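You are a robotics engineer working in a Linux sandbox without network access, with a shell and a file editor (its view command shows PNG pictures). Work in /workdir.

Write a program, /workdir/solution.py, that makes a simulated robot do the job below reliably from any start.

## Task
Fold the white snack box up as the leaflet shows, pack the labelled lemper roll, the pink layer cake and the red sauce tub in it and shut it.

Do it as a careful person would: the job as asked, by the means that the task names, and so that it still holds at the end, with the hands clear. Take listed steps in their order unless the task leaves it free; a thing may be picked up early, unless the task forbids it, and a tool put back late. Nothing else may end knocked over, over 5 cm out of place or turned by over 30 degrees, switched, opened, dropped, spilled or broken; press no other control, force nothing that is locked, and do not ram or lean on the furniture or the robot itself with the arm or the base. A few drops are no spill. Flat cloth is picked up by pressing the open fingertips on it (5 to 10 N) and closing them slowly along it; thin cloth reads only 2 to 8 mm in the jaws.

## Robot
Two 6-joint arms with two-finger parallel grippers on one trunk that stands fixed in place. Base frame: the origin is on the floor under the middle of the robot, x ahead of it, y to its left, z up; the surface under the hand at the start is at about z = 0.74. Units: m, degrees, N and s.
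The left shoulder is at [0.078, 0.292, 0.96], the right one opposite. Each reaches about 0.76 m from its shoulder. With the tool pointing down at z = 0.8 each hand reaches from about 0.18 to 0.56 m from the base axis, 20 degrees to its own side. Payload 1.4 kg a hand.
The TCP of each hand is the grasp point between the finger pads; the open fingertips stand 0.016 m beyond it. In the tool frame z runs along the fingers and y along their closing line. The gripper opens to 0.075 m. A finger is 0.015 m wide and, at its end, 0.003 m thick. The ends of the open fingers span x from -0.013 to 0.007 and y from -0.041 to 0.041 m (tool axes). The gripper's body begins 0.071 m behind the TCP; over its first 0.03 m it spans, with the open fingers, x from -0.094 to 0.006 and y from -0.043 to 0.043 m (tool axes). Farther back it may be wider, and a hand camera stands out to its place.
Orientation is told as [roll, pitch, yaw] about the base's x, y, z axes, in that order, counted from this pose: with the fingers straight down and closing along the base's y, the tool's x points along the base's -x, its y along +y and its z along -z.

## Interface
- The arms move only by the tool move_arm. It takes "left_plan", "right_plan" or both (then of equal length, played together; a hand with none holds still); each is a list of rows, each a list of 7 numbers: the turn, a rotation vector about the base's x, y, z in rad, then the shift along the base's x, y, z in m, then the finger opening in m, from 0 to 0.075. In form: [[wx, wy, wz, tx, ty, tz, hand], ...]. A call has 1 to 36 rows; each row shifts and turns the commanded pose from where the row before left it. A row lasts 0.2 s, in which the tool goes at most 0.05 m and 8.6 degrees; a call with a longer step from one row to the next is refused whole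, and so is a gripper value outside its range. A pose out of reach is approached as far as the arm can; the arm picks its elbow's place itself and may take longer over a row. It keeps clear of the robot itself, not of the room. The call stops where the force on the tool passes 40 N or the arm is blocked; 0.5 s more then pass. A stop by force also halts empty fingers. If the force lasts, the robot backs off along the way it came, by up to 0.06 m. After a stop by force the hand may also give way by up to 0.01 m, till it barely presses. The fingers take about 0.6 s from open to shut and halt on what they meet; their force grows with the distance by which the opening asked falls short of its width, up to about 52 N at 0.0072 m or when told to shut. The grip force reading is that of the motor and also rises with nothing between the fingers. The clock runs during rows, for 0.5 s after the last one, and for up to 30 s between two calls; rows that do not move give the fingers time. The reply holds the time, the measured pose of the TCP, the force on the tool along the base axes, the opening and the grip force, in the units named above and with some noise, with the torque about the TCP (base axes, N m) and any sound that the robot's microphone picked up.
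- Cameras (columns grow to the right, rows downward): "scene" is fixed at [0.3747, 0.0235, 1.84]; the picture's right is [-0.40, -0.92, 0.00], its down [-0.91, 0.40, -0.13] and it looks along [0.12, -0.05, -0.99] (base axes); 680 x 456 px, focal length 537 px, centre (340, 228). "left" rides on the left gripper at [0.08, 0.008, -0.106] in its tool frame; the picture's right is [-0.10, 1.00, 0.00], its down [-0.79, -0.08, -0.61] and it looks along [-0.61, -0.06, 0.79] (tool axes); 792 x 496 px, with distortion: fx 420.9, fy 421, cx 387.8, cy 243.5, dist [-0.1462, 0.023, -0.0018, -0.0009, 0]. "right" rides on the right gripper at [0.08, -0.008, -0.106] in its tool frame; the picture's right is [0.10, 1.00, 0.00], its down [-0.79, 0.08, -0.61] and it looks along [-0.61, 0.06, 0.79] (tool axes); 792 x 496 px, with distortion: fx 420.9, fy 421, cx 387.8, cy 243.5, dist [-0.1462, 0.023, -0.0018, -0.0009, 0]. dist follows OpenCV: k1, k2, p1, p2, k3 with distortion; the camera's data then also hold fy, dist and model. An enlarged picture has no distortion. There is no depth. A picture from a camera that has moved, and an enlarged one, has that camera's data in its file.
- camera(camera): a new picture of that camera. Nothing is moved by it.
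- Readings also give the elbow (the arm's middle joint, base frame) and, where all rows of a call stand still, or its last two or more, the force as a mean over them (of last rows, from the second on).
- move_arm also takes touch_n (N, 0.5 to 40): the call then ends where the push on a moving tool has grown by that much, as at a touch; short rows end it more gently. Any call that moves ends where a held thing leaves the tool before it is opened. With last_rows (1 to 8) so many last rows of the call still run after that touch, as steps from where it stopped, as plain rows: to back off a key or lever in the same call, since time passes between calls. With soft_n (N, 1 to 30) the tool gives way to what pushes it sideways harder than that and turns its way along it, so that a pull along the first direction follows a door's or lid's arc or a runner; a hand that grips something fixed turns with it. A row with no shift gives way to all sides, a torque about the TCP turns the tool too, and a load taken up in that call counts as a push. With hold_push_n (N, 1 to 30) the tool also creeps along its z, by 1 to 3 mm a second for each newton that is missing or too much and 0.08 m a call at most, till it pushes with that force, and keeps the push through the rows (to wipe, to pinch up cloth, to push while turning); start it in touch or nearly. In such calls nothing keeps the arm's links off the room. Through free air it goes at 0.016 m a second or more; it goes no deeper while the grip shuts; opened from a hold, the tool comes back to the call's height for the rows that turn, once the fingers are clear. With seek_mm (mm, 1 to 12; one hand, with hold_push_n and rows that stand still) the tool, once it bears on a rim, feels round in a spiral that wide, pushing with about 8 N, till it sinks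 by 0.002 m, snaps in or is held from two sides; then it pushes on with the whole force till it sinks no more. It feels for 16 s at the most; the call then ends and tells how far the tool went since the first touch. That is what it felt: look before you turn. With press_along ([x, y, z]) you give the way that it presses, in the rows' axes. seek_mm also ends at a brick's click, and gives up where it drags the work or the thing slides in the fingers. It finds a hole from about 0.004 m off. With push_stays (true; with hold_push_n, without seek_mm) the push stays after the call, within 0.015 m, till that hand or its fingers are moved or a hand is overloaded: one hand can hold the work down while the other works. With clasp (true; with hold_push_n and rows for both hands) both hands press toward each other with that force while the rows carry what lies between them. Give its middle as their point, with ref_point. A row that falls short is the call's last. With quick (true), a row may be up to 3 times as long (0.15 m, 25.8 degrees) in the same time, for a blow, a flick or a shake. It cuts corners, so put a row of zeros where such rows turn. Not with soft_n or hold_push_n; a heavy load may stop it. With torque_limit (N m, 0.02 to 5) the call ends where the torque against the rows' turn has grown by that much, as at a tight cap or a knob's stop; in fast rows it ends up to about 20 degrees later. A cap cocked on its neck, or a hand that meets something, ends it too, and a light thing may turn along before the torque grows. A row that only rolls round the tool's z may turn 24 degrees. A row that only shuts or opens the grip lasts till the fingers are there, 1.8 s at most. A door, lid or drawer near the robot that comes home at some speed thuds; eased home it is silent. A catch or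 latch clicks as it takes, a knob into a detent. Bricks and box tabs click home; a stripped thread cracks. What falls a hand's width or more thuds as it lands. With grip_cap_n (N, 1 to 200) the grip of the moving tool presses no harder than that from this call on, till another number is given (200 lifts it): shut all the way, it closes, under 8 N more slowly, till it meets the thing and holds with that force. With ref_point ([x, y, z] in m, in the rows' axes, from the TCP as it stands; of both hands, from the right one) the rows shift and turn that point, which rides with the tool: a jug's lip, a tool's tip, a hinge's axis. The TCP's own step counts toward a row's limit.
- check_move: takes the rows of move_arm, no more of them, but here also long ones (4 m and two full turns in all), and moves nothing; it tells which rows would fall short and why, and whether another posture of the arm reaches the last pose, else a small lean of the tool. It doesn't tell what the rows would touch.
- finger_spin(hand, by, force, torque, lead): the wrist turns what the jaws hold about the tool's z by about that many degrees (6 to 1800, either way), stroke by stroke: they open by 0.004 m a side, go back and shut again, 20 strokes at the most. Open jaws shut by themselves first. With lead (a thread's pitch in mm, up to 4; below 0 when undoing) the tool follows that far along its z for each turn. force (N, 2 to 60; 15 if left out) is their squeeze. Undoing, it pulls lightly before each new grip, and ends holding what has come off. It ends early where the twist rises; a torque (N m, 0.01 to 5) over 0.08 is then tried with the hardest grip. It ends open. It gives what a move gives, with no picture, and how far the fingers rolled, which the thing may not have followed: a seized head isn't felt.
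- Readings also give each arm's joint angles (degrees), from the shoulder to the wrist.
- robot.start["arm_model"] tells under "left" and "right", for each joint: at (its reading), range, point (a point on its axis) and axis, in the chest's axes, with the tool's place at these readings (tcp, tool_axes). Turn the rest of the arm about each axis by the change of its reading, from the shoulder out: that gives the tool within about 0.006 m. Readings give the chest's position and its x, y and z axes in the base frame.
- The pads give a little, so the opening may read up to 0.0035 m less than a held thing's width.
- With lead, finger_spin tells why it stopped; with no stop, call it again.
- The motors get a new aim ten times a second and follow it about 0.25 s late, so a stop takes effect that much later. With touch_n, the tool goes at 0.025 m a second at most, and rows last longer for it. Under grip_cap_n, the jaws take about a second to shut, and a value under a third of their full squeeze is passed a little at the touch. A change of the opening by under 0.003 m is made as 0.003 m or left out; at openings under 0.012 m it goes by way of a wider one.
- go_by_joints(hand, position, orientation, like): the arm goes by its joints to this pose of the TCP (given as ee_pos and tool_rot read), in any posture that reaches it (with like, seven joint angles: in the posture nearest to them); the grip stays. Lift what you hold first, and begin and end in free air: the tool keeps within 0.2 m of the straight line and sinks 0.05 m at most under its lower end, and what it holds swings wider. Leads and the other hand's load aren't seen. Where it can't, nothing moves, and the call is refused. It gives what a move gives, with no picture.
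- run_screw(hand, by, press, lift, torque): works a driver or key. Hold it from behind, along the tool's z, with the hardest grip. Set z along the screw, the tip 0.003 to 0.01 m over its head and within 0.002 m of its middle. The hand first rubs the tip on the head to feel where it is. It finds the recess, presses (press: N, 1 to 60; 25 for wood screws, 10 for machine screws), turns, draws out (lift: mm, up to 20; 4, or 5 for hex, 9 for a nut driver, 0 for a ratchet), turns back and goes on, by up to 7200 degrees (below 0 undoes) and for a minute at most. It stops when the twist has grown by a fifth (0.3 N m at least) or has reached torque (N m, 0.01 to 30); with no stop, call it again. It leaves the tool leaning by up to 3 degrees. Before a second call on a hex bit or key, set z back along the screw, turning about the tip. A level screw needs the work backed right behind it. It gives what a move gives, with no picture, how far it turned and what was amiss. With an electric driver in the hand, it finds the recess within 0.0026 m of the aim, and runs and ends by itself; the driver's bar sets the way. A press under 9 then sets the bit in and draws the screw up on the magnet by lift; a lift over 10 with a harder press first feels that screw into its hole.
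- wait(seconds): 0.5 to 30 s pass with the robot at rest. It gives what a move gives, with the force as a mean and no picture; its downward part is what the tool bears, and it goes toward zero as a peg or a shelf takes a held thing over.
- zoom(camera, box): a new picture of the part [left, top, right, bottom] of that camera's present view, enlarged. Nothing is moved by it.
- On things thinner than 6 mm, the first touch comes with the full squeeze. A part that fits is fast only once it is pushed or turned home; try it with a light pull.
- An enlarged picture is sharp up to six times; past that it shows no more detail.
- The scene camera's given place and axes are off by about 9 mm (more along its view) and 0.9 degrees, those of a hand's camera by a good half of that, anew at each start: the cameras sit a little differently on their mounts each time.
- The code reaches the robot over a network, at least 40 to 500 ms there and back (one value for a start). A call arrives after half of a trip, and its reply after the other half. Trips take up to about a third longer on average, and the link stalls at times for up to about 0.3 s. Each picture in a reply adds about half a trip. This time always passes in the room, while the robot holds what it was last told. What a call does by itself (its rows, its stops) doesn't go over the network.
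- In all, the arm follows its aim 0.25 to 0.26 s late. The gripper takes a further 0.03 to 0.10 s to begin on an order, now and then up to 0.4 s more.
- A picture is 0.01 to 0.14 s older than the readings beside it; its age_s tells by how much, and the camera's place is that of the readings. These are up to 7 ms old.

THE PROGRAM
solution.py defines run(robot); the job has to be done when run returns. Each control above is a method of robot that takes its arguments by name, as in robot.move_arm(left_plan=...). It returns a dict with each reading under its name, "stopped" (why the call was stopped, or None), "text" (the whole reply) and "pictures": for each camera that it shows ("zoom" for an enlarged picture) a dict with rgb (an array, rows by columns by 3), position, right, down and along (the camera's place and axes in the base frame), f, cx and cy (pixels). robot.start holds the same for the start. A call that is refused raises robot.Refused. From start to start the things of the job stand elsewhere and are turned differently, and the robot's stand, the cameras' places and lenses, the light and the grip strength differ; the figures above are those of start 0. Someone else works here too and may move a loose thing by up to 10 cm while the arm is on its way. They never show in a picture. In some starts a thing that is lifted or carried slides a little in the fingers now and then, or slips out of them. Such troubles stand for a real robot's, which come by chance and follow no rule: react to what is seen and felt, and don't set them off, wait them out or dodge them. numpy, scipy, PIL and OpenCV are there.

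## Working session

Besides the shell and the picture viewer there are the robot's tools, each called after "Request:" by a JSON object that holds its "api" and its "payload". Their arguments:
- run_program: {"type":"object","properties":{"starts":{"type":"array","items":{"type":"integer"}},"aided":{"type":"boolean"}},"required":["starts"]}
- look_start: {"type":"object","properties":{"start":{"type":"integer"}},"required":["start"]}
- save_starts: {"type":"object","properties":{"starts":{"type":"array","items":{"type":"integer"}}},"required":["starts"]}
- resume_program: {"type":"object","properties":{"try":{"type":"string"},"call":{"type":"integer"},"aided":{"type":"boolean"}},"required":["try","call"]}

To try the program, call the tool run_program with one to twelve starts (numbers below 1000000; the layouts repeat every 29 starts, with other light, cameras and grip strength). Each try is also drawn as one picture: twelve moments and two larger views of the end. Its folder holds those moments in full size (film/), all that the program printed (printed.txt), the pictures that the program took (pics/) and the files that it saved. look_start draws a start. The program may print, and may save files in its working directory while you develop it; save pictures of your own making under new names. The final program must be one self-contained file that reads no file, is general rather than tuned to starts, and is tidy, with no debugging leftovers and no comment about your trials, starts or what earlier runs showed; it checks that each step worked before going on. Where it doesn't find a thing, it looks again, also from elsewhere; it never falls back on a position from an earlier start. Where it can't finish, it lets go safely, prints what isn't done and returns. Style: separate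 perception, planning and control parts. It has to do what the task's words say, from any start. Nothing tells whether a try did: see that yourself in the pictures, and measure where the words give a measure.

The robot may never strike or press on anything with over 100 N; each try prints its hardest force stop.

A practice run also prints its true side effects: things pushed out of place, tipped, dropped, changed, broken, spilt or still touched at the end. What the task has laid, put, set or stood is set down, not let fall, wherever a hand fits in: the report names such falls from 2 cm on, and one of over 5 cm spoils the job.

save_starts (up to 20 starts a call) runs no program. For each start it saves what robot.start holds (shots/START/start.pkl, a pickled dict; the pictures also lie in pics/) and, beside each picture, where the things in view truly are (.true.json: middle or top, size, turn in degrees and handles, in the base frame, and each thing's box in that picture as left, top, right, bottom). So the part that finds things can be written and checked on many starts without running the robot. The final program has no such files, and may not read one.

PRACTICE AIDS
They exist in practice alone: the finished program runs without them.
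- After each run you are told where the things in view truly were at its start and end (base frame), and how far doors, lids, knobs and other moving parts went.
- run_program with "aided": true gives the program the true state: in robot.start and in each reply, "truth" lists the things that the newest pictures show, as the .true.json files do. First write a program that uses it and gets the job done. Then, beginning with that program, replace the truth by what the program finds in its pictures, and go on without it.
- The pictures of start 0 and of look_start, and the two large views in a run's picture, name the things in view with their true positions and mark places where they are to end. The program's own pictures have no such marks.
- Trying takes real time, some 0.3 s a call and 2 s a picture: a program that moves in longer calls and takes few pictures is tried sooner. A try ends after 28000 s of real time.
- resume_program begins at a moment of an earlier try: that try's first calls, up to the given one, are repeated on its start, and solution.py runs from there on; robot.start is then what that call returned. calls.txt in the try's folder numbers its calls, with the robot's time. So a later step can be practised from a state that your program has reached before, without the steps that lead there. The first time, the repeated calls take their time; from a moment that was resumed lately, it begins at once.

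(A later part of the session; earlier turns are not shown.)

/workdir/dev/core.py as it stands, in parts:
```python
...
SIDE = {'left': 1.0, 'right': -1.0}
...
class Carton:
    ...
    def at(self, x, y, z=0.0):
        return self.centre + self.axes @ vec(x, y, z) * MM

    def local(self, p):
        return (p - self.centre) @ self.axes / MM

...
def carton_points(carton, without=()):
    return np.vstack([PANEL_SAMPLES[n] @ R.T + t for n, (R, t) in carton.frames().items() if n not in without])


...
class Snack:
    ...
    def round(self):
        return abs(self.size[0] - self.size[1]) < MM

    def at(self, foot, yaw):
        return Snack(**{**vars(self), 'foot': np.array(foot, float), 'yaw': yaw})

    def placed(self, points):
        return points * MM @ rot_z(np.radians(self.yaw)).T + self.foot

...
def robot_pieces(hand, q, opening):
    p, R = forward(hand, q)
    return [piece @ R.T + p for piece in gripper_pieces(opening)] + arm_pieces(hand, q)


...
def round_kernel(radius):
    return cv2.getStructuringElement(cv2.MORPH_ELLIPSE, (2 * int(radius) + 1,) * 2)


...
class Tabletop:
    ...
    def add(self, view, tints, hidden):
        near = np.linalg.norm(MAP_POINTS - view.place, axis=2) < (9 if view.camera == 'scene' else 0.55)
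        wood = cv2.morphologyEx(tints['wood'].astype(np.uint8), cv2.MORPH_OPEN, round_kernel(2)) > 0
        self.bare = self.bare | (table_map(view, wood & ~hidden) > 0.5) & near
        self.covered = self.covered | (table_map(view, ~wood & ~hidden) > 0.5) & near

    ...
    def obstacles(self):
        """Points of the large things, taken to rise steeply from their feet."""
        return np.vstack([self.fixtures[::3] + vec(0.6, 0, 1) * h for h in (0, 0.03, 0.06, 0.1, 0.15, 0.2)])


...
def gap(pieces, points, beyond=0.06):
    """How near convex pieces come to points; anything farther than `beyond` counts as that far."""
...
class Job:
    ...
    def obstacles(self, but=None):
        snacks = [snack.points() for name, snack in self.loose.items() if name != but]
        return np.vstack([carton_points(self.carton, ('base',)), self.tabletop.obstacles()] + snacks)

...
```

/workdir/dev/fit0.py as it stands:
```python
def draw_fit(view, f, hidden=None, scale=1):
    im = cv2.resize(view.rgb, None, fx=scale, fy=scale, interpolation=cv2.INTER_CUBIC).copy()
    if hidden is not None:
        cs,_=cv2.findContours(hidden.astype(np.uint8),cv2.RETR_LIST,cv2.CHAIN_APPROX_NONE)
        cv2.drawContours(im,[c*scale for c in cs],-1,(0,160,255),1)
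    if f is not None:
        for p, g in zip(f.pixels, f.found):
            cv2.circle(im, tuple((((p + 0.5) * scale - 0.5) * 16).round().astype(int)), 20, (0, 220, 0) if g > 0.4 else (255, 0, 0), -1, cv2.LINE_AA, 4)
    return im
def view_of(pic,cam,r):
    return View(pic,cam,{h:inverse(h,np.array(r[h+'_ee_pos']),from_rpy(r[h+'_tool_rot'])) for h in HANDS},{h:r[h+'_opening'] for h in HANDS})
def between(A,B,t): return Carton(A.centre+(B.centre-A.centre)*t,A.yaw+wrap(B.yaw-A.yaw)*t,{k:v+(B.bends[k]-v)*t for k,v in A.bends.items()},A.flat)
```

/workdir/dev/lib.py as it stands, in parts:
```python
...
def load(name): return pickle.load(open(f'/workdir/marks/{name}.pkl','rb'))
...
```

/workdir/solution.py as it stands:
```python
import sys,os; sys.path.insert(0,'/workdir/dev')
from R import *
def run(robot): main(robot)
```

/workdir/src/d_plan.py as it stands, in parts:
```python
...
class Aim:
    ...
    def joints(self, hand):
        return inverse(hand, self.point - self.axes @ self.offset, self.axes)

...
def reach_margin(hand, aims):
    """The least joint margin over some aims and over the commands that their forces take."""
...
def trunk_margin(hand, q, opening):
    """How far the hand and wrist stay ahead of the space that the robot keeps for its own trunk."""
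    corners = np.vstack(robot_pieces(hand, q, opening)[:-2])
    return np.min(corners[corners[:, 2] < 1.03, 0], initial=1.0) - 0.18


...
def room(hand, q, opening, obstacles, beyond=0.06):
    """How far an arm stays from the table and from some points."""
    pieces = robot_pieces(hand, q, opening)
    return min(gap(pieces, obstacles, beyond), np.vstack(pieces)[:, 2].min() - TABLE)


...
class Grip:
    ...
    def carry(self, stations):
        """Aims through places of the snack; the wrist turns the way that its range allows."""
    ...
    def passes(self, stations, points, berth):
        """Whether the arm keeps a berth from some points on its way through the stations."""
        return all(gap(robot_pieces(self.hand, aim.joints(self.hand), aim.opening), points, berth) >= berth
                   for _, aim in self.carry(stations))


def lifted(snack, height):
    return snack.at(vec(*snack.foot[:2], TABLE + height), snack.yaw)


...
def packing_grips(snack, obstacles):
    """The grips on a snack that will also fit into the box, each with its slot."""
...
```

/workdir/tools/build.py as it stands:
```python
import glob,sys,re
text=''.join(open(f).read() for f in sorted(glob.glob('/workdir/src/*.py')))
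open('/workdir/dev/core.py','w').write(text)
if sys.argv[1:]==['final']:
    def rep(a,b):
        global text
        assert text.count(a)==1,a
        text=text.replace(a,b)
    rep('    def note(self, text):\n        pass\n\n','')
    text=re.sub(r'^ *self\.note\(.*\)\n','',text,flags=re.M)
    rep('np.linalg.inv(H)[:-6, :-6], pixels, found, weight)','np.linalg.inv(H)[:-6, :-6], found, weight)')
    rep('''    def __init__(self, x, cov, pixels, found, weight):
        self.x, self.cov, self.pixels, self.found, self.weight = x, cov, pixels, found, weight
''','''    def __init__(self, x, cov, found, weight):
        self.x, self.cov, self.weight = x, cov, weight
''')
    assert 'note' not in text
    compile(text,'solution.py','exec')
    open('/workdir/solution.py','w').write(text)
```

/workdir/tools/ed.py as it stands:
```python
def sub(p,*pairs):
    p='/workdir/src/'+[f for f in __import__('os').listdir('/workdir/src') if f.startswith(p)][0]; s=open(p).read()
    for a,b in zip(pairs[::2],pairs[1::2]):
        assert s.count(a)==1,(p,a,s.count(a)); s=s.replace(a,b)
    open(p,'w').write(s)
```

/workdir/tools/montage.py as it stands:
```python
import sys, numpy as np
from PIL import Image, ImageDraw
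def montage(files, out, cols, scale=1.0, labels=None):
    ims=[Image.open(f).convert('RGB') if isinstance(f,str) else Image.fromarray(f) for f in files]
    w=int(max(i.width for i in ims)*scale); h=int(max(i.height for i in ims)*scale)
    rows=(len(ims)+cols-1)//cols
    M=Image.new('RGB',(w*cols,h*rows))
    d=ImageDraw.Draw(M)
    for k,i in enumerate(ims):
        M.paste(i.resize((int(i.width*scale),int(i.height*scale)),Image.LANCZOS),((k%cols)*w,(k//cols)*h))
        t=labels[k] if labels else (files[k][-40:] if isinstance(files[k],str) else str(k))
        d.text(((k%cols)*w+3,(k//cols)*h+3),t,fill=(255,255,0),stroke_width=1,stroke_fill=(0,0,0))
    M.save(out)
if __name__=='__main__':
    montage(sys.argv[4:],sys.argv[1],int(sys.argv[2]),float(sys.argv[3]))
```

```bash
cd /workdir; python3 tools/build.py; cat > /tmp/d401.py <<'E'
import sys,pickle,json,time; sys.path.insert(0,'/workdir/dev')
from H import *
m=pickle.load(open('/workdir/runs/145_start401/10.pkl','rb')); J=m['J']
C=J.carton; print(C.centre,C.yaw)
for n,s in J.loose.items(): print(n,s.foot,s.yaw)
snack=J.loose['lemper roll']; obs=J.obstacles(but=snack.name)
for grip,(x,y,heading) in packing_grips(snack,obs):
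    print(vars(grip))
    yaw = C.yaw + heading - grip.heading
    over, within, slot = (snack.at(C.at(x, y - back, z), yaw) for back, z in ((20, 0), (8, 40), (0, 3)))
    asides = [snack.at(C.at(-x * SIDE[grip.hand], y), yaw) for x, y in ((165, -25), (200, -35))] + [snack]
    for high,(k,aside),low in product((0.1,0.082),enumerate(asides),(0.015,0.048)):
        st=[snack, lifted(snack, low), lifted(aside, low), lifted(aside, high), lifted(over, high), within, slot]
        carried=grip.carry(st)
        bad=[]
        for i,(s,a) in enumerate(carried):
            r=reach_margin(grip.hand,[a])
            if r<5: bad.append('%d reach%.0f'%(i,r)); continue
            q=a.joints(grip.hand)
            if trunk_margin(grip.hand,q,a.opening)<=0.015: bad.append('%d trunk'%i)
            ro=room(grip.hand,q,a.opening,obs,0.001)
            if ro<0.001: bad.append('%d room%.0f'%(i,ro*1e3))
            if i<len(carried)-1 and gap([s.placed(s.body)],obs,0.004)<0.004: bad.append('%d snack'%i)
        print(high,k,low,len(carried),bad, grip.passes(st[:4],carton_points(C),0.012) if not bad else '')
O=J.tabletop.obstacles(); print(len(O)); 
near=O[np.linalg.norm(O[:,:2]-(0.45,0.25),axis=1)<0.25]; print(len(near), near.min(0) if len(near) else '', near.max(0) if len(near) else '')
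E
python3 /tmp/d401.py; ls runs/145_start401/pics | tail -5
```

```text
[ 0.4 -0.   0.7] 267.66885597478336
lemper roll [0.6 0.3 0.7] 184.5
layer cake [0.4 0.4 0.7] 72.0
sauce tub [ 0.5 -0.6  0.7] 0.0
{'hand': 'left', 'heading': 90, 'lean': 38, 'tilt': 0, 'short': 0.0}
0.1 0 0.015 16 ['12 room-3', '13 room-11', '14 room-5', '15 room-12'] 
0.1 0 0.048 17 ['13 room-3', '14 room-11', '15 room-5', '16 room-12'] 
0.1 1 0.015 16 ['12 room-3', '13 room-11', '14 room-5', '15 room-12'] 
0.1 1 0.048 17 ['13 room-3', '14 room-11', '15 room-5', '16 room-12'] 
0.1 2 0.015 15 ['8 snack', '11 room-3', '12 room-11', '13 room-5', '14 room-12'] 
0.1 2 0.048 16 ['9 snack', '12 room-3', '13 room-11', '14 room-5', '15 room-12'] 
0.082 0 0.015 15 ['12 room-3', '13 room-5', '14 room-12'] 
0.082 0 0.048 15 ['12 room-3', '13 room-5', '14 room-12'] 
0.082 1 0.015 15 ['12 room-3', '13 room-5', '14 room-12'] 
0.082 1 0.048 15 ['12 room-3', '13 room-5', '14 room-12'] 
0.082 2 0.015 14 ['7 room-1', '8 snack', '11 room-3', '12 room-5', '13 room-12'] 
0.082 2 0.048 14 ['7 room-1', '8 snack', '11 room-3', '12 room-5', '13 room-12'] 
{'hand': 'left', 'heading': 90, 'lean': 34, 'tilt': 0, 'short': 0.0}
0.1 0 0.015 16 ['12 room-3', '13 room-8', '14 room-4', '15 room-18'] 
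0.1 0 0.048 17 ['13 room-3', '14 room-8', '15 room-4', '16 room-18'] 
0.1 1 0.015 15 ['11 room-3', '12 room-8', '13 room-4', '14 room-18'] 
0.1 1 0.048 16 ['12 room-3', '13 room-8', '14 room-4', '15 room-18'] 
0.1 2 0.015 15 ['8 snack', '11 room-3', '12 room-8', '13 room-4', '14 room-18'] 
0.1 2 0.048 16 ['9 snack', '12 room-3', '13 room-8', '14 room-4', '15 room-18'] 
0.082 0 0.015 15 ['12 room-3', '13 room-4', '14 room-18'] 
0.082 0 0.048 15 ['12 room-3', '13 room-4', '14 room-18'] 
0.082 1 0.015 14 ['11 room-3', '12 room-4', '13 room-18'] 
0.082 1 0.048 14 ['11 room-3', '12 room-4', '13 room-18'] 
0.082 2 0.015 14 ['7 room-2', '8 snack', '11 room-3', '12 room-4', '13 room-18'] 
0.082 2 0.048 14 ['7 room-2', '8 snack', '11 room-3', '12 room-4', '13 room-18'] 
2232
0  
525_zoom.png
526_scene.json
526_scene.png
527_scene.json
527_scene.png
```

```bash
cd /workdir; cat >> /tmp/d401.py <<'E'
np.set_printoptions(precision=3,suppress=True)
print({tag(k):round(float(v),1) for k,v in C.bends.items()}); print({tag(k):round(float(v),1) for k,v in m['true'].items()})
s,a=grip.carry(st)[-1]; q=a.joints('left'); pcs=robot_pieces('left',q,a.opening)
for i,pc in enumerate(pcs):
    planes=ConvexHull(pc).equations; d=(obs@planes[:,:3].T+planes[:,3]).max(1); j=d.argmin()
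    if d[j]<0.003: print(i,d[j]*1e3,C.local(obs[j]),j,len(carton_points(C,('base',))))
E
python3 /tmp/d401.py | tail -8; sed -n '/^== 8/,/^== 11/p' runs/145_start401/log.txt | cut -c1-300 | head -50
```

```text
0.082 2 0.015 14 ['7 room-2', '8 snack', '11 room-3', '12 room-4', '13 room-18'] 
0.082 2 0.048 14 ['7 room-2', '8 snack', '11 room-3', '12 room-4', '13 room-18'] 
2232
0  
{'front': 88.0, 'back': 88.0, 'lid': -0.2, 'flap': 2.0, 'fe+': 90.0, 'be+': 90.0, 'o+': 90.0, 'r+': 90.0, 'i+': 90.0, 'w+': 1.2, 'fe-': 90.0, 'be-': 90.0, 'o-': 90.1, 'r-': 90.0, 'i-': 90.0, 'w-': 1.7}
{'front': 89.3, 'fe-': 89.5, 'fe+': 89.5, 'o-': 89.6, 'o+': 89.6, 'r-': 89.3, 'r+': 89.4, 'i-': 90.0, 'i+': 89.9, 'back': 89.2, 'be-': 89.5, 'be+': 89.5, 'w-': 1.4, 'lid': 0.1, 'flap': 1.2, 'w+': 0.4}
5 -0.579713362565959 [  7.344 -23.031 150.   ] 3021 1533
8 -18.314788475182976 [  6.124   6.944 200.   ] 3393 1533
== 8 roll the first side wall in
[65s 0.84 w247]#211 looked l(-173,122,105)F(1,0,-0)o0 r(49,-62,34)F(1,-0,-7)o2 box d(-19,-3,3) | back=81.4 w-=1.5
#213 tilted l(-255,4,25)F(1,0,-1)o0 r(57,-63,43)F(1,-1,3)o2 box d(-18,-4,3) tilt7 | front=86.7 back=80.7 o+=6.8
#216 laid over lag 1 l(-42,-1,74)F(-0,1,-5)o72 r(50,-62,34)F(0,-0,-7)o2 box d(-17,-2,2) | front=88.3 back=79.8 o+=0.7 be-=88.3 o-=84.6 r-=76.5 i-=17.7
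  NOTE 217 stopped in row 11 (left hand): the held thing left the tool; the commanded pose is now the measured one
#218 tucked l(-90,28,20)F(0,2,-1)o14 r(51,-60,34)F(0,-0,-7)o2 box d(-16,1,1) | back=82.0 fe-=89.6 be-=89.7 o-=89.8 r-=62.6 i-=111.4
#219 shut 25 l(-92,28,20)F(-0,2,-1)o8 r(51,-60,34)F(0,-0,-8)o2 box d(-15,1,1) | r-=63.5 i-=116.3
#222 press l(-93,-37,67)F(-1,3,-28)o14 r(51,-60,34)F(0,-0,-7)o2 box d(-15,1,1) | back=83.1 r-=69.3 i-=108.5
  NOTE 224 heard: click, click
#224 press l(-92,-37,65)F(-1,2,-27)o12 r(51,-60,34)F(0,-0,-7)o2 box d(-15,1,1) | back=84.0 r-=85.9 i-=94.4
#226 press l(-92,-37,65)F(-1,2,-26)o13 r(51,-60,34)F(0,-0,-7)o2 box d(-16,1,1) | back=87.4 r-=90.3 i-=89.8
#227 clicks 2 l(-93,-36,66)F(-1,2,-9)o9 r(51,-60,34)F(0,-0,-7)o2 box d(-16,1,1) | 
MARK 8 call 227 t=476
== 9 roll the second side wall in
[66s 0.82 w135]#229 looked l(-95,-43,66)F(-1,2,-9)o9 r(87,-68,91)F(1,-0,3)o20 box d(-20,-2,2) | 
#232 tilted l(-107,-38,65)F(0,1,0)o9 r(255,5,20)F(-0,0,0)o0 box d(-25,5,3) tilt7 | 
#235 laid over lag -3 l(-102,-38,66)F(1,0,-8)o9 r(45,1,70)F(0,-0,-3)o72 box d(-30,6,4) | o+=78.8 r+=90.9 i+=11.6 o-=90.4
#236 tucked l(-102,-38,66)F(1,0,-8)o9 r(78,33,23)F(1,1,1)o20 box d(-30,6,4) | fe+=89.5 be+=89.5 o+=89.0 r+=83.5 i+=83.6
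#237 shut 25 l(-102,-38,66)F(1,0,-8)o9 r(83,34,23)F(2,1,0)o10 box d(-30,7,5) | o+=89.9 r+=69.2 i+=109.7
  NOTE 240 heard: click, click
#240 press l(-101,-38,66)F(1,1,-8)o9 r(86,-34,64)F(3,0,-23)o13 box d(-30,6,5) | back=88.4 r+=89.7 i+=90.4
#242 press l(-101,-38,66)F(1,0,-8)o9 r(85,-35,64)F(3,0,-23)o12 box d(-29,7,4) | i+=89.1
#243 clicks 2 l(-101,-38,66)F(0,1,-8)o9 r(87,-35,66)F(2,1,-7)o9 box d(-29,7,4) | r+=90.5 i+=89.9
MARK 9 call 243 t=514
== 10 let the box go
MARK 10 call 248 t=528
== 11 pack the lemper roll
```

View /workdir/runs/145_start401/pics/527_scene.png

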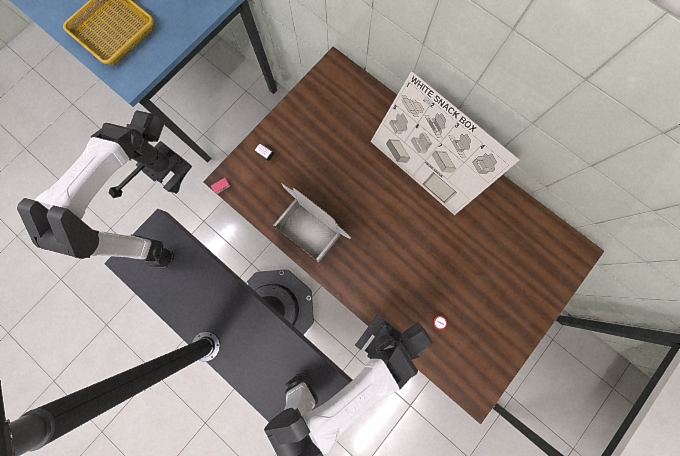

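```bash
cd /workdir; awk '/^class Tabletop/{p=1;print;next} /^(class|def) /{p=0} p' src/*.py; awk '/def find_snacks/{p=1} /def confirm_snack/{p=0} p' src/g_job.py; grep -n "MAP_" src/*.py | head -20; cat >> /tmp/d401.py <<'E'
F=J.tabletop.fixtures; print(F.shape); 
from scipy.cluster.hierarchy import fclusterdata
lab=fclusterdata(F[:,:2],0.04,criterion='distance')
for l in set(lab): print(l,(lab==l).sum(),F[lab==l].min(0),F[lab==l].max(0))
E
python3 /tmp/d401.py | tail -4
```

```text
class Tabletop:
    """The table as far as it has been seen: its extent, its bare places and the large things on it."""

    def __init__(self):
        self.bare = self.covered = self.extent = np.zeros(MAP_POINTS.shape[:2], bool)
        self.fixtures = np.zeros((0, 3))

    def add(self, view, tints, hidden):
        near = np.linalg.norm(MAP_POINTS - view.place, axis=2) < (9 if view.camera == 'scene' else 0.55)
        wood = cv2.morphologyEx(tints['wood'].astype(np.uint8), cv2.MORPH_OPEN, round_kernel(2)) > 0
        self.bare = self.bare | (table_map(view, wood & ~hidden) > 0.5) & near
        self.covered = self.covered | (table_map(view, ~wood & ~hidden) > 0.5) & near

    def conclude(self, carton):
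        blank = np.zeros(self.bare.shape, np.uint8)
        blank[self.cells(carton_points(carton))] = 1
        blank = cv2.dilate(blank, round_kernel(5))
        solid = cv2.morphologyEx(self.bare.astype(np.uint8), cv2.MORPH_OPEN, round_kernel(4)) > 0
        labels = cv2.connectedComponents((cv2.dilate(solid.astype(np.uint8), round_kernel(8)) | blank))[1]
        table = (labels == labels[self.cells(carton.centre)]) & solid
        extent = cv2.fillConvexPoly(0 * blank, cv2.convexHull(cv2.findNonZero(table.astype(np.uint8))), 1)
        things = self.covered & ~self.bare & (blank == 0)
        large = cv2.morphologyEx(things.astype(np.uint8), cv2.MORPH_OPEN, round_kernel(9))
        large &= cv2.erode(extent, round_kernel(4)) & (MAP_POINTS[..., 0] > 0.27)
        self.extent = cv2.distanceTransform(extent, cv2.DIST_L2, 5) * MAP_CELL
        self.fixtures = MAP_POINTS[::2, ::2][large[::2, ::2] > 0]

    @staticmethod
    def cells(points):
        cells = ((points[..., :2] - MAP_CORNER) / MAP_CELL).round().astype(int)
        return tuple(np.moveaxis(np.clip(cells, 0, np.array(MAP_POINTS.shape[:2]) - 1), -1, 0))

    def inset(self, points):
        """How far points lie inside the table's edge."""
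        return self.extent[self.cells(points)]

    def overrun(self, carton, clearance=0.012):
        """How far the carton would have to come nearer to keep clear of what stands behind it."""
        points = carton_points(carton)[::3]
        behind = self.fixtures[self.fixtures[:, 0] > 0.55]
        beside = abs(points[:, None, 1] - behind[:, 1]) < clearance
        return np.max((points[:, None, 0] + clearance - behind[:, 0])[beside], initial=0.0)

    def obstacles(self):
        """Points of the large things, taken to rise steeply from their feet."""
        return np.vstack([self.fixtures[::3] + vec(0.6, 0, 1) * h for h in (0, 0.03, 0.06, 0.1, 0.15, 0.2)])


    def find_snacks(self, snacks):
        """Looks round each snack's last place, then all over the table."""
        def area(x, y, half):
            return lambda: self.eyes.close_up(vec(x, y, TABLE) + cuboid((-half, half), (-half, half), (0,)))

        areas = [area(*self.loose[snack.name].foot[:2], 0.13) for snack in snacks if snack.name in self.loose]
        best = {snack.name: (None, 0.3) for snack in snacks}
        for view in self.views_from_elsewhere(*areas, *(area(0.46, y, 0.25) for y in (0.22, -0.38, -0.05))):
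            for snack in snacks:
                seen = self.eyes.spot(view, snack.at(TABLE * Z, 0))
                best[snack.name] = max(best[snack.name], seen, key=lambda pair: pair[1])
            if min(score for _, score in best.values()) > 0.5:
                break
        for name, (snack, _) in best.items():
            if snack is None:
                raise Setback('the %s is not to be seen' % name)
            self.loose[name] = snack
        self.note('snacks %s' % [float(round(score, 2)) for _, score in best.values()])

    def calibrate(self, count):
        """Each hand's camera looks at the flat blank, which shows where the hand truly is."""
        views = []
        for hand in HANDS:
            for aim in plan_survey(hand, self.carton)[:count]:
                self.travel(hand, aim)
                view = self.eyes.view(hand)
                if self.estimate.mount_spread(hand) > 0.002:
                    self.estimate.learn_mount(view)
                views += [view] if self.eyes.refine(view, WIDE_SEARCH) else []
            self.retire(hand)
        return views

    def survey(self):
        first = [self.eyes.wrap(self.eyes.robot.start['pictures'][hand], hand) for hand in HANDS]
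        for view in first:
            self.estimate.learn_mount(view)
        self.arms.swing({hand: [self.homes[hand]] for hand in HANDS})
        views = [self.eyes.scene, self.find_box(range(0, 360, 6))] + self.calibrate(3)
        self.retire(*HANDS, to=rest_aim)
        self.eyes.map_table(views + [self.eyes.view(hand) for hand in HANDS])
        side = 1 if cosd(self.carton.yaw) < 0 else -1
        self.bench = Bench(side, self.tabletop.overrun(Bench(side, 0).flat))
        self.find_snacks(SNACKS)

    # Moving the snacks

src/c_vision.py:355:MAP_CORNER, MAP_CELL = vec(-0.1, -0.9), 0.004
src/c_vision.py:356:MAP_POINTS = np.moveaxis(np.mgrid[:275, :425, :1], 0, -1)[:, :, 0] * MAP_CELL + vec(*MAP_CORNER, TABLE)
src/c_vision.py:361:    pixels, depth = view.project(MAP_POINTS)
src/c_vision.py:382:            cells = (view.on_level(view.project(corners)[0], TABLE) - guess.centre)[:, 1::-1] / MAP_CELL + half
src/c_vision.py:389:        matches.append((score[i, j], Carton(MAP_POINTS[i + half, j + half], carton.yaw, guess.bends, guess.flat)))
src/c_vision.py:417:        self.bare = self.covered = self.extent = np.zeros(MAP_POINTS.shape[:2], bool)
src/c_vision.py:421:        near = np.linalg.norm(MAP_POINTS - view.place, axis=2) < (9 if view.camera == 'scene' else 0.55)
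src/c_vision.py:436:        large &= cv2.erode(extent, round_kernel(4)) & (MAP_POINTS[..., 0] > 0.27)
src/c_vision.py:437:        self.extent = cv2.distanceTransform(extent, cv2.DIST_L2, 5) * MAP_CELL
src/c_vision.py:438:        self.fixtures = MAP_POINTS[::2, ::2][large[::2, ::2] > 0]
src/c_vision.py:442:        cells = ((points[..., :2] - MAP_CORNER) / MAP_CELL).round().astype(int)
src/c_vision.py:443:        return tuple(np.moveaxis(np.clip(cells, 0, np.array(MAP_POINTS.shape[:2]) - 1), -1, 0))
src/d_plan.py:771:    feet = MAP_POINTS[::4, ::4].reshape(-1, 3)
8 -18.314788475182976 [  6.124   6.944 200.   ] 3393 1533
(1115, 3)
1 1114 [ 0.828 -0.412  0.74 ] [0.996 0.06  0.74 ]
2 1 [ 0.324 -0.012  0.74 ] [ 0.324 -0.012  0.74 ]
```

```bash
cd /workdir; ls runs/145_start401/pics | head -20; python3 tools/montage.py view/a.png 2 1.0 runs/145_start401/map.png $(ls runs/145_start401/pics/*scene.png | head -3)
```

```text
000_left.json
000_left.png
000_right.json
000_right.png
000_scene.json
000_scene.png
002_scene.json
002_scene.png
003_zoom.json
003_zoom.png
007_left.json
007_left.png
009_left.json
009_left.png
012_left.json
012_left.png
017_right.json
017_right.png
019_right.json
019_right.png
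```

View /workdir/view/a.png

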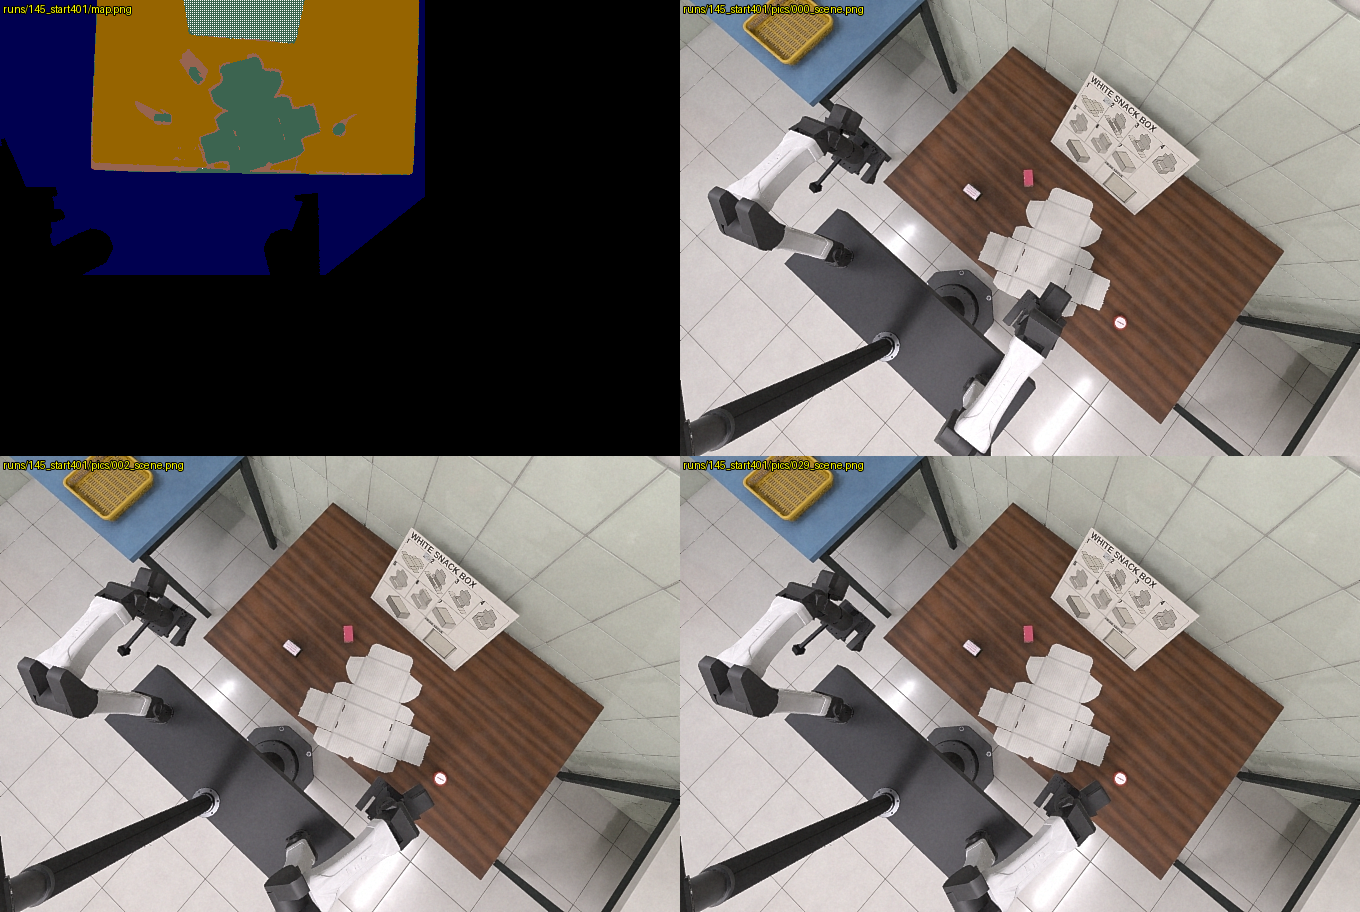

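```bash
cd /workdir; cat > /tmp/fx.py <<'E'
import sys,pickle,glob; sys.path.insert(0,'/workdir/dev')
from H import *
np.set_printoptions(precision=2,suppress=True)
from scipy.cluster.hierarchy import fclusterdata
seen=set(); n=0
for f in sorted(glob.glob('/workdir/runs/*/0.pkl'),reverse=True):
    st=int(f.split('start')[-1].split('/')[0])
    if st in seen: continue
    try: J=pickle.load(open(f,'rb'))['J']; F=J.tabletop.fixtures
    except Exception as e: continue
    seen.add(st); n+=1
    if len(F)<2: print(f[14:-6],st%29,'fixtures',len(F)); continue
    lab=fclusterdata(F[:,:2],0.02,criterion='distance')
    out=[((lab==l).sum(),F[lab==l].min(0)[:2],F[lab==l].max(0)[:2]) for l in set(lab)]
    if len(out)>1 or out[0][0]<300: print(f[14:-6],st%29,' '.join('%d %s-%s'%o for o in out))
print(n)
E
python3 /tmp/fx.py
```

```text
145_start401 24 1114 [ 0.83 -0.41]-[1.   0.06] 1 [ 0.32 -0.01]-[ 0.32 -0.01]
093_start111 24 1115 [ 0.83 -0.45]-[1.   0.03] 1 [ 0.32 -0.01]-[ 0.32 -0.01]
116
```

```bash
cd /workdir; python3 - <<'E'
import sys; sys.path.insert(0,'tools')
from ed import sub
sub('c',"""        large &= cv2.erode(extent, round_kernel(4)) & (MAP_POINTS[..., 0] > 0.27)
""","""        large &= cv2.erode(extent, round_kernel(4)) & (MAP_POINTS[..., 0] > 0.27)
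        large = cv2.morphologyEx(large, cv2.MORPH_OPEN, round_kernel(3))
""")
E
grep -n "def round_kernel" -A3 src/*.py; for s in 353 380; do sed -n '/^== 1 /,/^== 2/p' runs/145_start$s/log.txt | cut -c1-220 | grep -v blank | head -42; done; sed -n 58,66p runs/145_start353/calls.txt | cut -c1-400
```

```text
src/c_vision.py:365:def round_kernel(radius):
src/c_vision.py-366-    return cv2.getStructuringElement(cv2.MORPH_ELLIPSE, (2 * int(radius) + 1,) * 2)
src/c_vision.py-367-
src/c_vision.py-368-
[9s 0.85 w175][10s 0.87 w362]#29 snacks [0.87] roll at [243  81] err(3,1,-1) z0 tilt0 open [75.0, 75.0]
#31 seen 0.81 open [75.0, 75.0]
#33 seen 0.81 roll at [243  81] err(1,3,-1) z0 tilt0 open [75.0, 75.0]
  NOTE 36 stopped in row 10 (left hand): the held thing left the tool; the commanded pose is now the measured one
#37 gripped roll at [243  83] err(1,-0,-1) z0 tilt0 open [55.0, 75.0]
#38 has force 0.3 share 0.15 open [55.0, 75.0]
#41 has force 1.1 share 0.14 roll at [359 362] err(-115,-279,-61) z43 tilt1 cake at [233 137] err(17,67,1) z0 tilt0 open [55.1, 75.0]
#43 set down roll at [360 363] err(-116,-280,-60) z0 tilt0 open [55.0, 75.0]
#47 snacks [0.72] roll at [360 363] err(6,-0,-1) z0 tilt0 open [75.0, 75.0]
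[11s 0.85 w175][12s 0.87 w362]#50 snacks [0.91] cake at [233 137] err(3,2,1) z0 tilt0 open [75.0, 75.0]
#52 seen 1.04 open [75.0, 75.0]
#54 seen 1.02 cake at [233 137] err(0,2,-0) z0 tilt0 open [75.0, 75.0]
  NOTE 57 stopped in row 10 (left hand): the held thing left the tool; the commanded pose is now the measured one
#58 gripped cake at [232 138] err(2,1,-1) z0 tilt0 open [53.8, 75.0]
#59 has force 3.3 share 0.97 open [53.8, 75.0]
#61 has force 2.8 share 0.92 cake at [439 429] err(-205,-290,-56) z42 tilt1 open [53.8, 75.0]
  NOTE 62 stopped in row 4 (left hand): the force on the tool passed its limit at 40 N (the readings are from after the stop); the commanded pose is now the measured one
#62 trouble cake at [440 429] err(-206,-290,-56) z6 tilt1 open [53.8, 75.0]
#64 has force 2.8 share 0.94 cake at [440 429] err(-206,-290,-56) z5 tilt1 open [53.8, 75.0]
#66 set down cake at [234 139] err(-0,-0,-1) z0 tilt0 open [53.8, 75.0]
!! play:1867 < follow:1834 < carry:2279 < move:2309 < move_aside:2344 < park:2329
#67 setback: stopped in row 4 (left hand): the force on the tool passed its limit at 40 N (the readings are from after the stop); the commanded pose is now the measured one r(-131,-235,189)F(0,0,0)o75 box d(2,1,1) | 
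Trying again: stopped in row 4 (left hand): the force on the tool passed its limit at 40 N (the readings are from after the stop); the commanded pose is now the measured one.
[13s 0.85 w175][14s 0.87 w362]#73 snacks [0.91] cake at [234 139] err(3,1,-0) z0 tilt0 open [74.8, 75.0]
#75 seen 1.04 open [74.8, 75.0]
#77 seen 1.02 cake at [234 139] err(0,2,-2) z0 tilt0 open [74.8, 75.0]
#80 gripped cake at [234 140] err(0,0,-0) z0 tilt0 open [59.3, 75.0]
#81 has force 1.7 share 0.98 open [59.3, 75.0]
#83 has force 1.9 share 0.96 cake at [439 428] err(-205,-288,64) z48 tilt1 open [59.3, 75.0]
#85 set down cake at [438 429] err(-204,-289,64) z0 tilt0 open [59.2, 75.0]
#88 snacks [0.8] cake at [439 429] err(6,-2,-1) z0 tilt0 open [75.0, 75.0]
[15s 0.85 w175][16s 0.87 w362]#96 snacks [0.95]  tub at [ 401 -572] err(-6,-2,0) z0 tilt0 open [75.0, 75.0]
[19s 0.86 w208]#103 slid r(44,161,6)F(1,4,-8)o0 box d(-12,162,15) | 
[22s 0.87 w228]#112 slid l(66,256,2)F(0,2,-5)o0 r(4,-56,5)F(-1,3,-7)o0 box d(-4,26,-1) | 
[25s 0.85 w173][26s 0.87 w365]#120 snacks [0.72] roll at [360 363] err(6,-1,-1) z0 tilt0 open [74.5, 74.6]
[27s 0.85 w173][28s 0.87 w365]#123 snacks [0.81] cake at [439 429] err(6,-3,-1) z0 tilt0 open [74.5, 74.6]
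[29s 0.85 w173][30s 0.87 w365]#131 snacks [0.93]  tub at [ 401 -572] err(-7,-3,0) z0 tilt0 open [74.5, 74.6]
[31l 0.86 w268][32l 0.86 w299][33l 0.86 w172][34l 0.86 w149][35l 0.86 w310][36r 0.85 w236][37r 0.84 w333][38r 0.86 w176][39r 0.86 w200][40r 0.85 w310][41s 0.87 w365]#154 looked box d(0,2,1) | 
MARK 1 call 154 t=215
== 2 raise the front and back walls
[9s 0.81 w186][10s 0.84 w375]#29 snacks [0.86] roll at [460 319] err(-7,-8,2) z0 tilt0 open [75.0, 75.0]
#31 seen 0.86 open [75.0, 75.0]
#33 seen 0.86 roll at [460 319] err(-7,-5,1) z0 tilt0 open [75.0, 75.0]
  NOTE 36 stopped in row 9 (left hand): the held thing left the tool; the commanded pose is now the measured one
#37 gripped roll at [458 320] err(-5,-4,-0) z0 tilt0 open [53.8, 75.0]
#38 has force 2.2 share 0.47 open [53.8, 75.0]
#40 has force 2.0 share 0.48 roll at [368 317] err(85,-1,-1) z9 tilt0 open [53.8, 75.0]
#42 set down roll at [370 318] err(83,-2,-1) z0 tilt0 open [53.8, 75.0]
#46 snacks [0.84] roll at [369 318] err(-5,-6,2) z0 tilt0 open [74.8, 75.0]
[11s 0.81 w186][12s 0.84 w375]#49 snacks [0.95] cake at [229 192] err(-7,-3,0) z0 tilt0 open [74.8, 75.0]
#51 seen 1.03 open [74.8, 75.0]
#53 seen 1.01 cake at [229 192] err(-9,1,-1) z0 tilt0 open [74.8, 75.0]
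#56 gripped cake at [228 194] err(-7,-1,-1) z0 tilt0 open [55.2, 75.0]
#57 has force 2.3 share 0.98 open [55.2, 75.0]
#59 has force 1.0 share 0.96 cake at [351 412] err(-130,-219,-44) z41 tilt1 open [55.2, 75.0]
  NOTE 60 stopped in row 4 (left hand): the force on the tool passed its limit at 40 N (the readings are from after the stop); the commanded pose is now the measured one
#60 trouble roll at [370 318] err(-6,-6,1) z0 tilt0 cake at [353 412] err(-132,-219,-44) z6 tilt1 open [55.2, 75.0]
#62 has force 1.8 share 0.94 open [55.2, 75.0]
#64 set down cake at [227 194] err(-6,-1,-1) z0 tilt0 open [55.2, 75.0]
!! play:1867 < follow:1834 < carry:2279 < move:2309 < move_aside:2344 < park:2329
#65 setback: stopped in row 4 (left hand): the force on the tool passed its limit at 40 N (the readings are from after the stop); the commanded pose is now the measured one box d(-7,10,1) | 
Trying again: stopped in row 4 (left hand): the force on the tool passed its limit at 40 N (the readings are from after the stop); the commanded pose is now the measured one.
[13s 0.81 w186][14s 0.84 w375]#71 snacks [0.95] cake at [227 194] err(-7,-3,0) z0 tilt0 open [75.0, 75.0]
#73 seen 1.02 open [75.0, 75.0]
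#75 seen 1.01 cake at [227 194] err(-9,-0,-1) z0 tilt0 open [75.0, 75.0]
#78 gripped cake at [226 195] err(-7,-1,-1) z0 tilt0 open [59.6, 75.0]
#79 has force 2.1 share 0.98 open [59.6, 75.0]
#81 has force 2.0 share 0.93 cake at [351 412] err(-132,-218,-44) z41 tilt1 open [59.6, 75.0]
  NOTE 83 stopped in row 1 (left hand): the held thing left the tool; the commanded pose is now the measured one
#84 set down roll at [373 320] err(-9,-8,1) z0 tilt0 cake at [360 414] err(-141,-220,-31) z0 tilt0 open [54.6, 75.0]
  NOTE 85 stopped in row 2 (left hand): the force on the tool passed its limit at 40 N (the readings are from after the stop); the commanded pose is now the measured one
!! play:1867 < follow:1834 < let_go:2122 < set_down:2287 < move:2314 < move_aside:2344 < park:2329
#85 setback: stopped in row 2 (left hand): the force on the tool passed its limit at 40 N (the readings are from after the stop); the commanded pose is now the measured one box d(-7,10,1) | 
Trying again: stopped in row 2 (left hand): the force on the tool passed its limit at 40 N (the readings are from after the stop); the commanded pose is now the measured one.
[15s 0.81 w186][16s 0.84 w375]#91 snacks [0.66] roll at [377 319] err(-13,-7,0) z0 tilt0 cake at [359 414] err(-3,-8,-0) z0 tilt0 open [74.8, 75.0]
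[17s 0.81 w186][18s 0.84 w375]#99 snacks [0.96]  tub at [ 331 -390] err(-13,-13,0) z0 tilt0 open [74.8, 75.0]
[21s 0.80 w141]#106 slid l(-227,153,3)F(1,3,-8)o0 r(30,49,0)F(-0,-2,-5)o0 box d(-114,-3,-47) | 
[24s 0.76 w253]#115 slid l(-98,-97,1)F(-2,-1,-5)o0 r(70,165,1)F(2,-2,-5)o0 box d(-55,-20,-12) | 
[27s 0.78 w243]#124 slid l(-26,-77,1)F(-2,1,-5)o0 r(58,224,0)F(3,1,-5)o0 box d(-32,8,-4) | 
[30s 0.86 w242]#133 slid l(2,-93,1)F(-2,0,-5)o0 r(45,219,-1)F(-1,0,-4)o0 box d(-21,-3,0) | 
[33s 0.81 w183][34s 0.86 w368]#141 snacks [0.85] roll at [377 319] err(-5,-6,1) z0 tilt0 open [74.3, 74.9]
[35s 0.81 w183][36s 0.86 w368]#144 snacks [0.76] cake at [359 414] err(-5,-7,1) z0 tilt0 open [74.3, 74.9]
58 72.9 s move_arm
59 73.0 s camera
60 80.2 s move_arm
61 80.2 s camera
62 82.0 s move_arm
63 84.6 s wait
64 84.7 s camera
65 92.7 s move_arm
66 93.5 s move_arm
```

```bash
cd /workdir; cat src/e_control.py; sed -n 1,112p src/g_job.py
```

```text
# ----------------------------------------------------------------------------
# Control
# ----------------------------------------------------------------------------
class Stopped(Setback):
    """The robot ended a move early."""


class Arms:
    """Moves the soft arms: a force is made by commanding a pose beyond the one that the hand is to have."""

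    def __init__(self, robot, estimate):
        self.robot, self.estimate, self.reading = robot, estimate, robot.start
        self.command, self.aim, self.clicks = {}, {}, 0
        self.adrift = set(HANDS)
        for hand in HANDS:
            self.anchor(hand, self.reading[hand + '_opening'])

    def joints(self, hand):
        return inverse(hand, np.array(self.reading[hand + '_ee_pos']), from_rpy(self.reading[hand + '_tool_rot']))

    def opening(self, hand):
        return self.reading[hand + '_opening']

    def grip_force(self, hand):
        return self.reading[hand + '_grip_force']

    def anchor(self, hand, opening):
        """Takes the pose of a hand that touches nothing as its command."""
        q = self.joints(hand)
        self.command[hand] = q
        self.aim[hand] = aim_of(hand, q + self.estimate.joint_error(hand, q), opening)

    def spring_torques(self, hand):
        return JOINT_STIFFNESS * (self.command[hand] - self.joints(hand))

    def actual(self, hand):
        """The present aim with the place, axes and force that the hand truly has."""
        q, aim, torques = self.joints(hand), self.aim[hand], self.spring_torques(hand)
        p, R, joints, axes = arm_links(hand, q + self.estimate.joint_error(hand, q) - JOINT_GIVE * torques)
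        point = p + R @ aim.offset
        trust = vec(1, 1, 1, 4, 4, 4)
        force = np.linalg.lstsq(np.cross(axes, point - joints) * trust[:, None], torques * trust, rcond=None)[0]
        return aim.but(point=point, axes=R, force=force)

    def lag(self, hand):
        """Where the hand truly is, as seen from its aim."""
        return self.actual(hand).point - self.aim[hand].point

    def command_for(self, hand, aim):
        """The joint angles to ask for; an aim just beyond the arm's range is approached as far as may be."""
        close = []
        for near in drawn_in(hand, aim):
            q = near.joints(hand)
            if q is not None:
                q = near.command(hand, q) - self.estimate.joint_error(hand, q)
            if joint_margin(q) > 0:
                return q
            close += [q] if joint_margin(q) > -6 else []
        if not close:
            raise Setback('a pose is out of reach of the %s hand' % hand)
        return np.clip(close[0], JOINT_RANGE[:, 0] + 0.005, JOINT_RANGE[:, 1] - 0.005)

    def follow(self, paths, pace=0.012, **options):
        """Leads hands through their lists of aims in step, by at most `pace` metres of command a row."""
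        count = max(len(path) for path in paths.values())
        stations = {hand: [self.aim[hand]] + path + path[-1:] * (count - len(path)) for hand, path in paths.items()}
        steps = {hand: [] for hand in paths}
        for i in range(count):
            ends = {hand: (steps[hand][-1][1] if steps[hand] else self.command[hand],
                           self.command_for(hand, stations[hand][i + 1])) for hand in paths}
            rows = max(self.rows_between(hand, *ends[hand], pace) for hand in paths)
            for hand in paths:
                a, b = stations[hand][i:i + 2]
                slack = ends[hand][0] - self.command_for(hand, a)
                for share in np.linspace(0, 1, rows + 1)[1:]:
                    aim = a.towards(b, share)
                    steps[hand].append((aim, self.command_for(hand, aim) + slack * (1 - share)))
        self.play(steps, **options)

    def swing(self, paths, pace=0.04):
        """Takes hands through their lists of aims in free air, straight by the joints."""
        count = max(len(path) for path in paths.values())
        steps = {hand: [(self.aim[hand], self.command[hand])] for hand in paths}
        for i in range(count):
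            aims = {hand: path[min(i, len(path) - 1)] for hand, path in paths.items()}
            ends = {hand: (steps[hand][-1][1], self.command_for(hand, aims[hand])) for hand in paths}
            rows = max(self.rows_between(hand, *ends[hand], pace) for hand in paths)
            for hand, (a, b) in ends.items():
                steps[hand] += [(aims[hand], a + (b - a) * share) for share in np.linspace(0, 1, rows + 1)[1:]]
        self.play({hand: way[1:] for hand, way in steps.items()})

    @staticmethod
    def rows_between(hand, a, b, pace):
        poses = [forward(hand, a + (b - a) * share) for share in np.linspace(0, 1, 7)]
        shift = max(np.linalg.norm(v[0] - u[0]) for u, v in zip(poses, poses[1:]))
        twist = max(np.linalg.norm(log_rot(v[1] @ u[1].T)) for u, v in zip(poses, poses[1:]))
        return int(np.ceil(6 * max(shift / pace, np.degrees(twist) / min(7.0, 500 * pace), 0.01)))

    def play(self, steps, in_order=lambda: True, **options):
        """Sends lists of (aim, commanded joints) to the robot, a row each. Where something leaves the fingers, they go
        on if all is still `in_order`."""
        done, lapses = 0, 0
        while done < max(map(len, steps.values())):
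            idle = {hand: [(self.aim[hand], self.command[hand])] * max(map(len, steps.values())) for hand in HANDS}
            ways = {hand: way[done:done + 36] for hand, way in steps.items()}
            plans = {hand + '_plan': self.rows(hand, way) for hand, way in ways.items()}
            stop = self.ask(self.robot.move_arm, **plans, **options)
            self.aim.update({hand: way[-1][0] for hand, way in ways.items()})
            if stop:
                if 'left the tool' not in stop or lapses > 5 or not in_order():
                    raise Stopped(stop)
                row = done + int(re.search(r'row (\d+)', stop).group(1)) - 1
                steps, done, lapses = self.rejoined({**idle, **steps}, row), 0, lapses + 1
                continue
            self.command.update({hand: way[-1][1] for hand, way in ways.items()})
            if 'out of reach' in self.reading['text']:
                self.adrift.update(steps)
                raise Setback('a pose was out of reach')
            done += 36

    def rows(self, hand, way):
        poses = [forward(hand, q) for q in [self.command[hand]] + [q for _, q in way]]
        return [[float(v) for v in (*log_rot(b[1] @ a[1].T), *(b[0] - a[0]), aim.opening)]
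                for a, b, (aim, _) in zip(poses, poses[1:], way)]

    def ask(self, control, **arguments):
        """Makes a call and tells why it was stopped, if it was. A stop makes both measured poses the commands."""
        try:
            self.reading = control(**arguments)
        except self.robot.Refused as refusal:
            raise Setback('the robot refused a move (%s)' % refusal)
        self.clicks += self.reading['text'].count('click')
        if self.reading['stopped']:
            self.command, self.adrift = {hand: self.joints(hand) for hand in HANDS}, set(HANDS)
        return self.reading['stopped']

    def wait(self, seconds):
        if self.ask(self.robot.wait, seconds=seconds):
            raise Stopped(self.reading['stopped'])

    def settle(self, hand):
        """Friction leaves a free hand short of its aim; asking for as much more brings it there."""
        q, aim = self.joints(hand), self.aim[hand]
        position, axes = forward(hand, q + self.estimate.joint_error(hand, q))
        self.follow({hand: [aim.shifted(np.clip(aim.point - position - axes @ aim.offset, -0.005, 0.005))]})

    def escape(self, hand, opening):
        """Opens the fingers and lifts the hand straight up, wherever it is."""
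        rows = [[0, 0, 0, 0, 0, rise, opening] for rise in [0] * 3 + [0.02] * 6]
        self.ask(self.robot.move_arm, **{hand + '_plan': rows})
        self.anchor(hand, opening)
        self.adrift.add(hand)

    def rejoined(self, steps, row):
        """The steps from a row on, after rows that lead there from the present commands."""
        count = max(self.rows_between(hand, self.command[hand], way[row][1], 0.02) for hand, way in steps.items())
        return {hand: [(way[row][0], self.command[hand] + (way[row][1] - self.command[hand]) * k / count)
                       for k in range(1, count)] + way[row:] for hand, way in steps.items()}

    def realign(self, hand):
        """A stop leaves the robot's command known only roughly; a move to an absolute pose in free air mends that."""
        if hand in self.adrift or np.linalg.norm(self.lag(hand)) > 0.025:
            position, axes = forward(hand, self.command[hand])
            if self.ask(self.robot.go_by_joints, hand=hand, position=position.tolist(),
                        orientation=to_rpy(axes).tolist(),
                        like=self.reading[hand + '_joint angles']):
                raise Stopped(self.reading['stopped'])
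            self.adrift.discard(hand)


# ----------------------------------------------------------------------------
# The job
# ----------------------------------------------------------------------------
class Job:
    def __init__(self, robot):
        self.estimate = Estimate()
        self.arms = Arms(robot, self.estimate)
        self.eyes = Eyes(robot, self.arms)
        self.tabletop, self.bench = self.eyes.tabletop, None
        self.loose, self.missed, self.holding = {}, [], set()
        self.homes = {hand: raised_aim(hand) if self.eyes.shadow(hand, rest_aim(hand)) > 0.3 else rest_aim(hand)
                      for hand in HANDS}

    @property
    def carton(self):
        return self.estimate.carton()

    def note(self, text):
        pass

    def persist(self, step, *args, tries=5):
        """Does a step; after a setback clears the hands and does it again."""
        for attempt in range(1, tries):
            try:
                return step(*args)
            except Setback as setback:
                self.note('setback: %s' % setback)
                print('Trying again: %s.' % setback)
                self.clear_hands(keep_hold=attempt == 1)
        return step(*args)

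    def give_up(self):
        """Lets go of everything, by the plainest means if need be."""
        try:
            self.clear_hands(keep_hold=False)
        except Setback:
            for hand in HANDS:
                self.arms.escape(hand, OPEN)

    # Moving the hands

    def obstacles(self, but=None):
        snacks = [snack.points() for name, snack in self.loose.items() if name != but]
        return np.vstack([carton_points(self.carton, ('base',)), self.tabletop.obstacles()] + snacks)

    def travel(self, hand, goal):
        arms, other = self.arms, OTHER[hand]
        obstacles = np.vstack([self.obstacles(),
                               piece_points(robot_pieces(other, arms.joints(other), arms.opening(other)))])
        arms.swing({hand: plan_travel(hand, arms.aim[hand], goal, obstacles)})
        arms.realign(hand)

    def retire(self, *hands, to=None):
        for hand in hands:
            goal = to(hand) if to else self.homes[hand]
            if np.linalg.norm(self.arms.aim[hand].point - goal.point) > 0.005:
                self.travel(hand, goal)

    def let_up(self, *hands, back=0.03):
        aims = {hand: self.arms.aim[hand] for hand in hands}
        self.arms.follow({hand: [aim.relaxed(), aim.withdrawn(back)] for hand, aim in aims.items()}, pace=0.02)

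    def press(self, hand, aims):
        """Pushes as hard as the aims ask, or as the robot's force limit allows."""
        try:
            self.arms.follow({hand: aims})
        except Stopped:
            self.arms.follow({hand: [aims[-1].relaxed()], OTHER[hand]: [self.arms.aim[OTHER[hand]]]})

    def take(self, hand, grip, opening, back, rise=0.0):
        """Comes in along the fingers and shuts them on card."""
        self.travel(hand, grip.but(opening=opening).withdrawn(back).shifted(rise * Z))
        if not self.holding:
            self.confirm_box()
        self.arms.follow({hand: [grip.relaxed().but(opening=opening)]}, pace=0.02)
        self.shut_on_card(hand, [grip.relaxed(), grip], 35)

    def shut_on_card(self, hand, aims, force=25):
        self.arms.follow({hand: aims}, grip_cap_n=force)
        self.check_card(hand)

    def check_card(self, hand):
        if self.arms.opening(hand) < 0.0012:
            raise Setback('the %s hand does not have the card' % hand)

    def let_go(self, hand, opening=0.02, back=0.06, rise=0.015):
        aim = self.arms.aim[hand].relaxed()
        opened = aim.but(opening=opening)
        self.holding.discard(hand)
        self.arms.follow({hand: [aim] + [opened] * 3 + [opened.withdrawn(back).shifted(rise * Z)]}, pace=0.02)

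    def clear_hands(self, keep_hold):
        """The hands stop pushing, open, draw back from where they truly are and go to rest."""
        kept = {hand for hand in self.holding if keep_hold and self.arms.opening(hand) > 0.0012}
        if self.holding and not kept and not any(map(self.carton.walled, HAND_AT)):
            self.estimate.expect_bend('front', 61, 5)
        for hand in sorted(set(HANDS) - kept, key=lambda hand: (hand in self.holding, hand)):
            now = self.arms.actual(hand).relaxed()
            if np.linalg.norm(now.point - self.homes[hand].point) > 0.03:
                now = now.but(opening=min(self.arms.opening(hand) + 0.014, OPEN))
                way = [now] * 4 + [aim for aim in (now.withdrawn(0.04), now.withdrawn(0.09))
                                   if reach_margin(hand, [aim]) > 2]
                try:
                    self.arms.follow({hand: way}, pace=0.02)
                    self.retire(hand)
                except Setback:
                    self.arms.escape(hand, now.opening)
                    self.retire(hand)
        self.holding = kept
```

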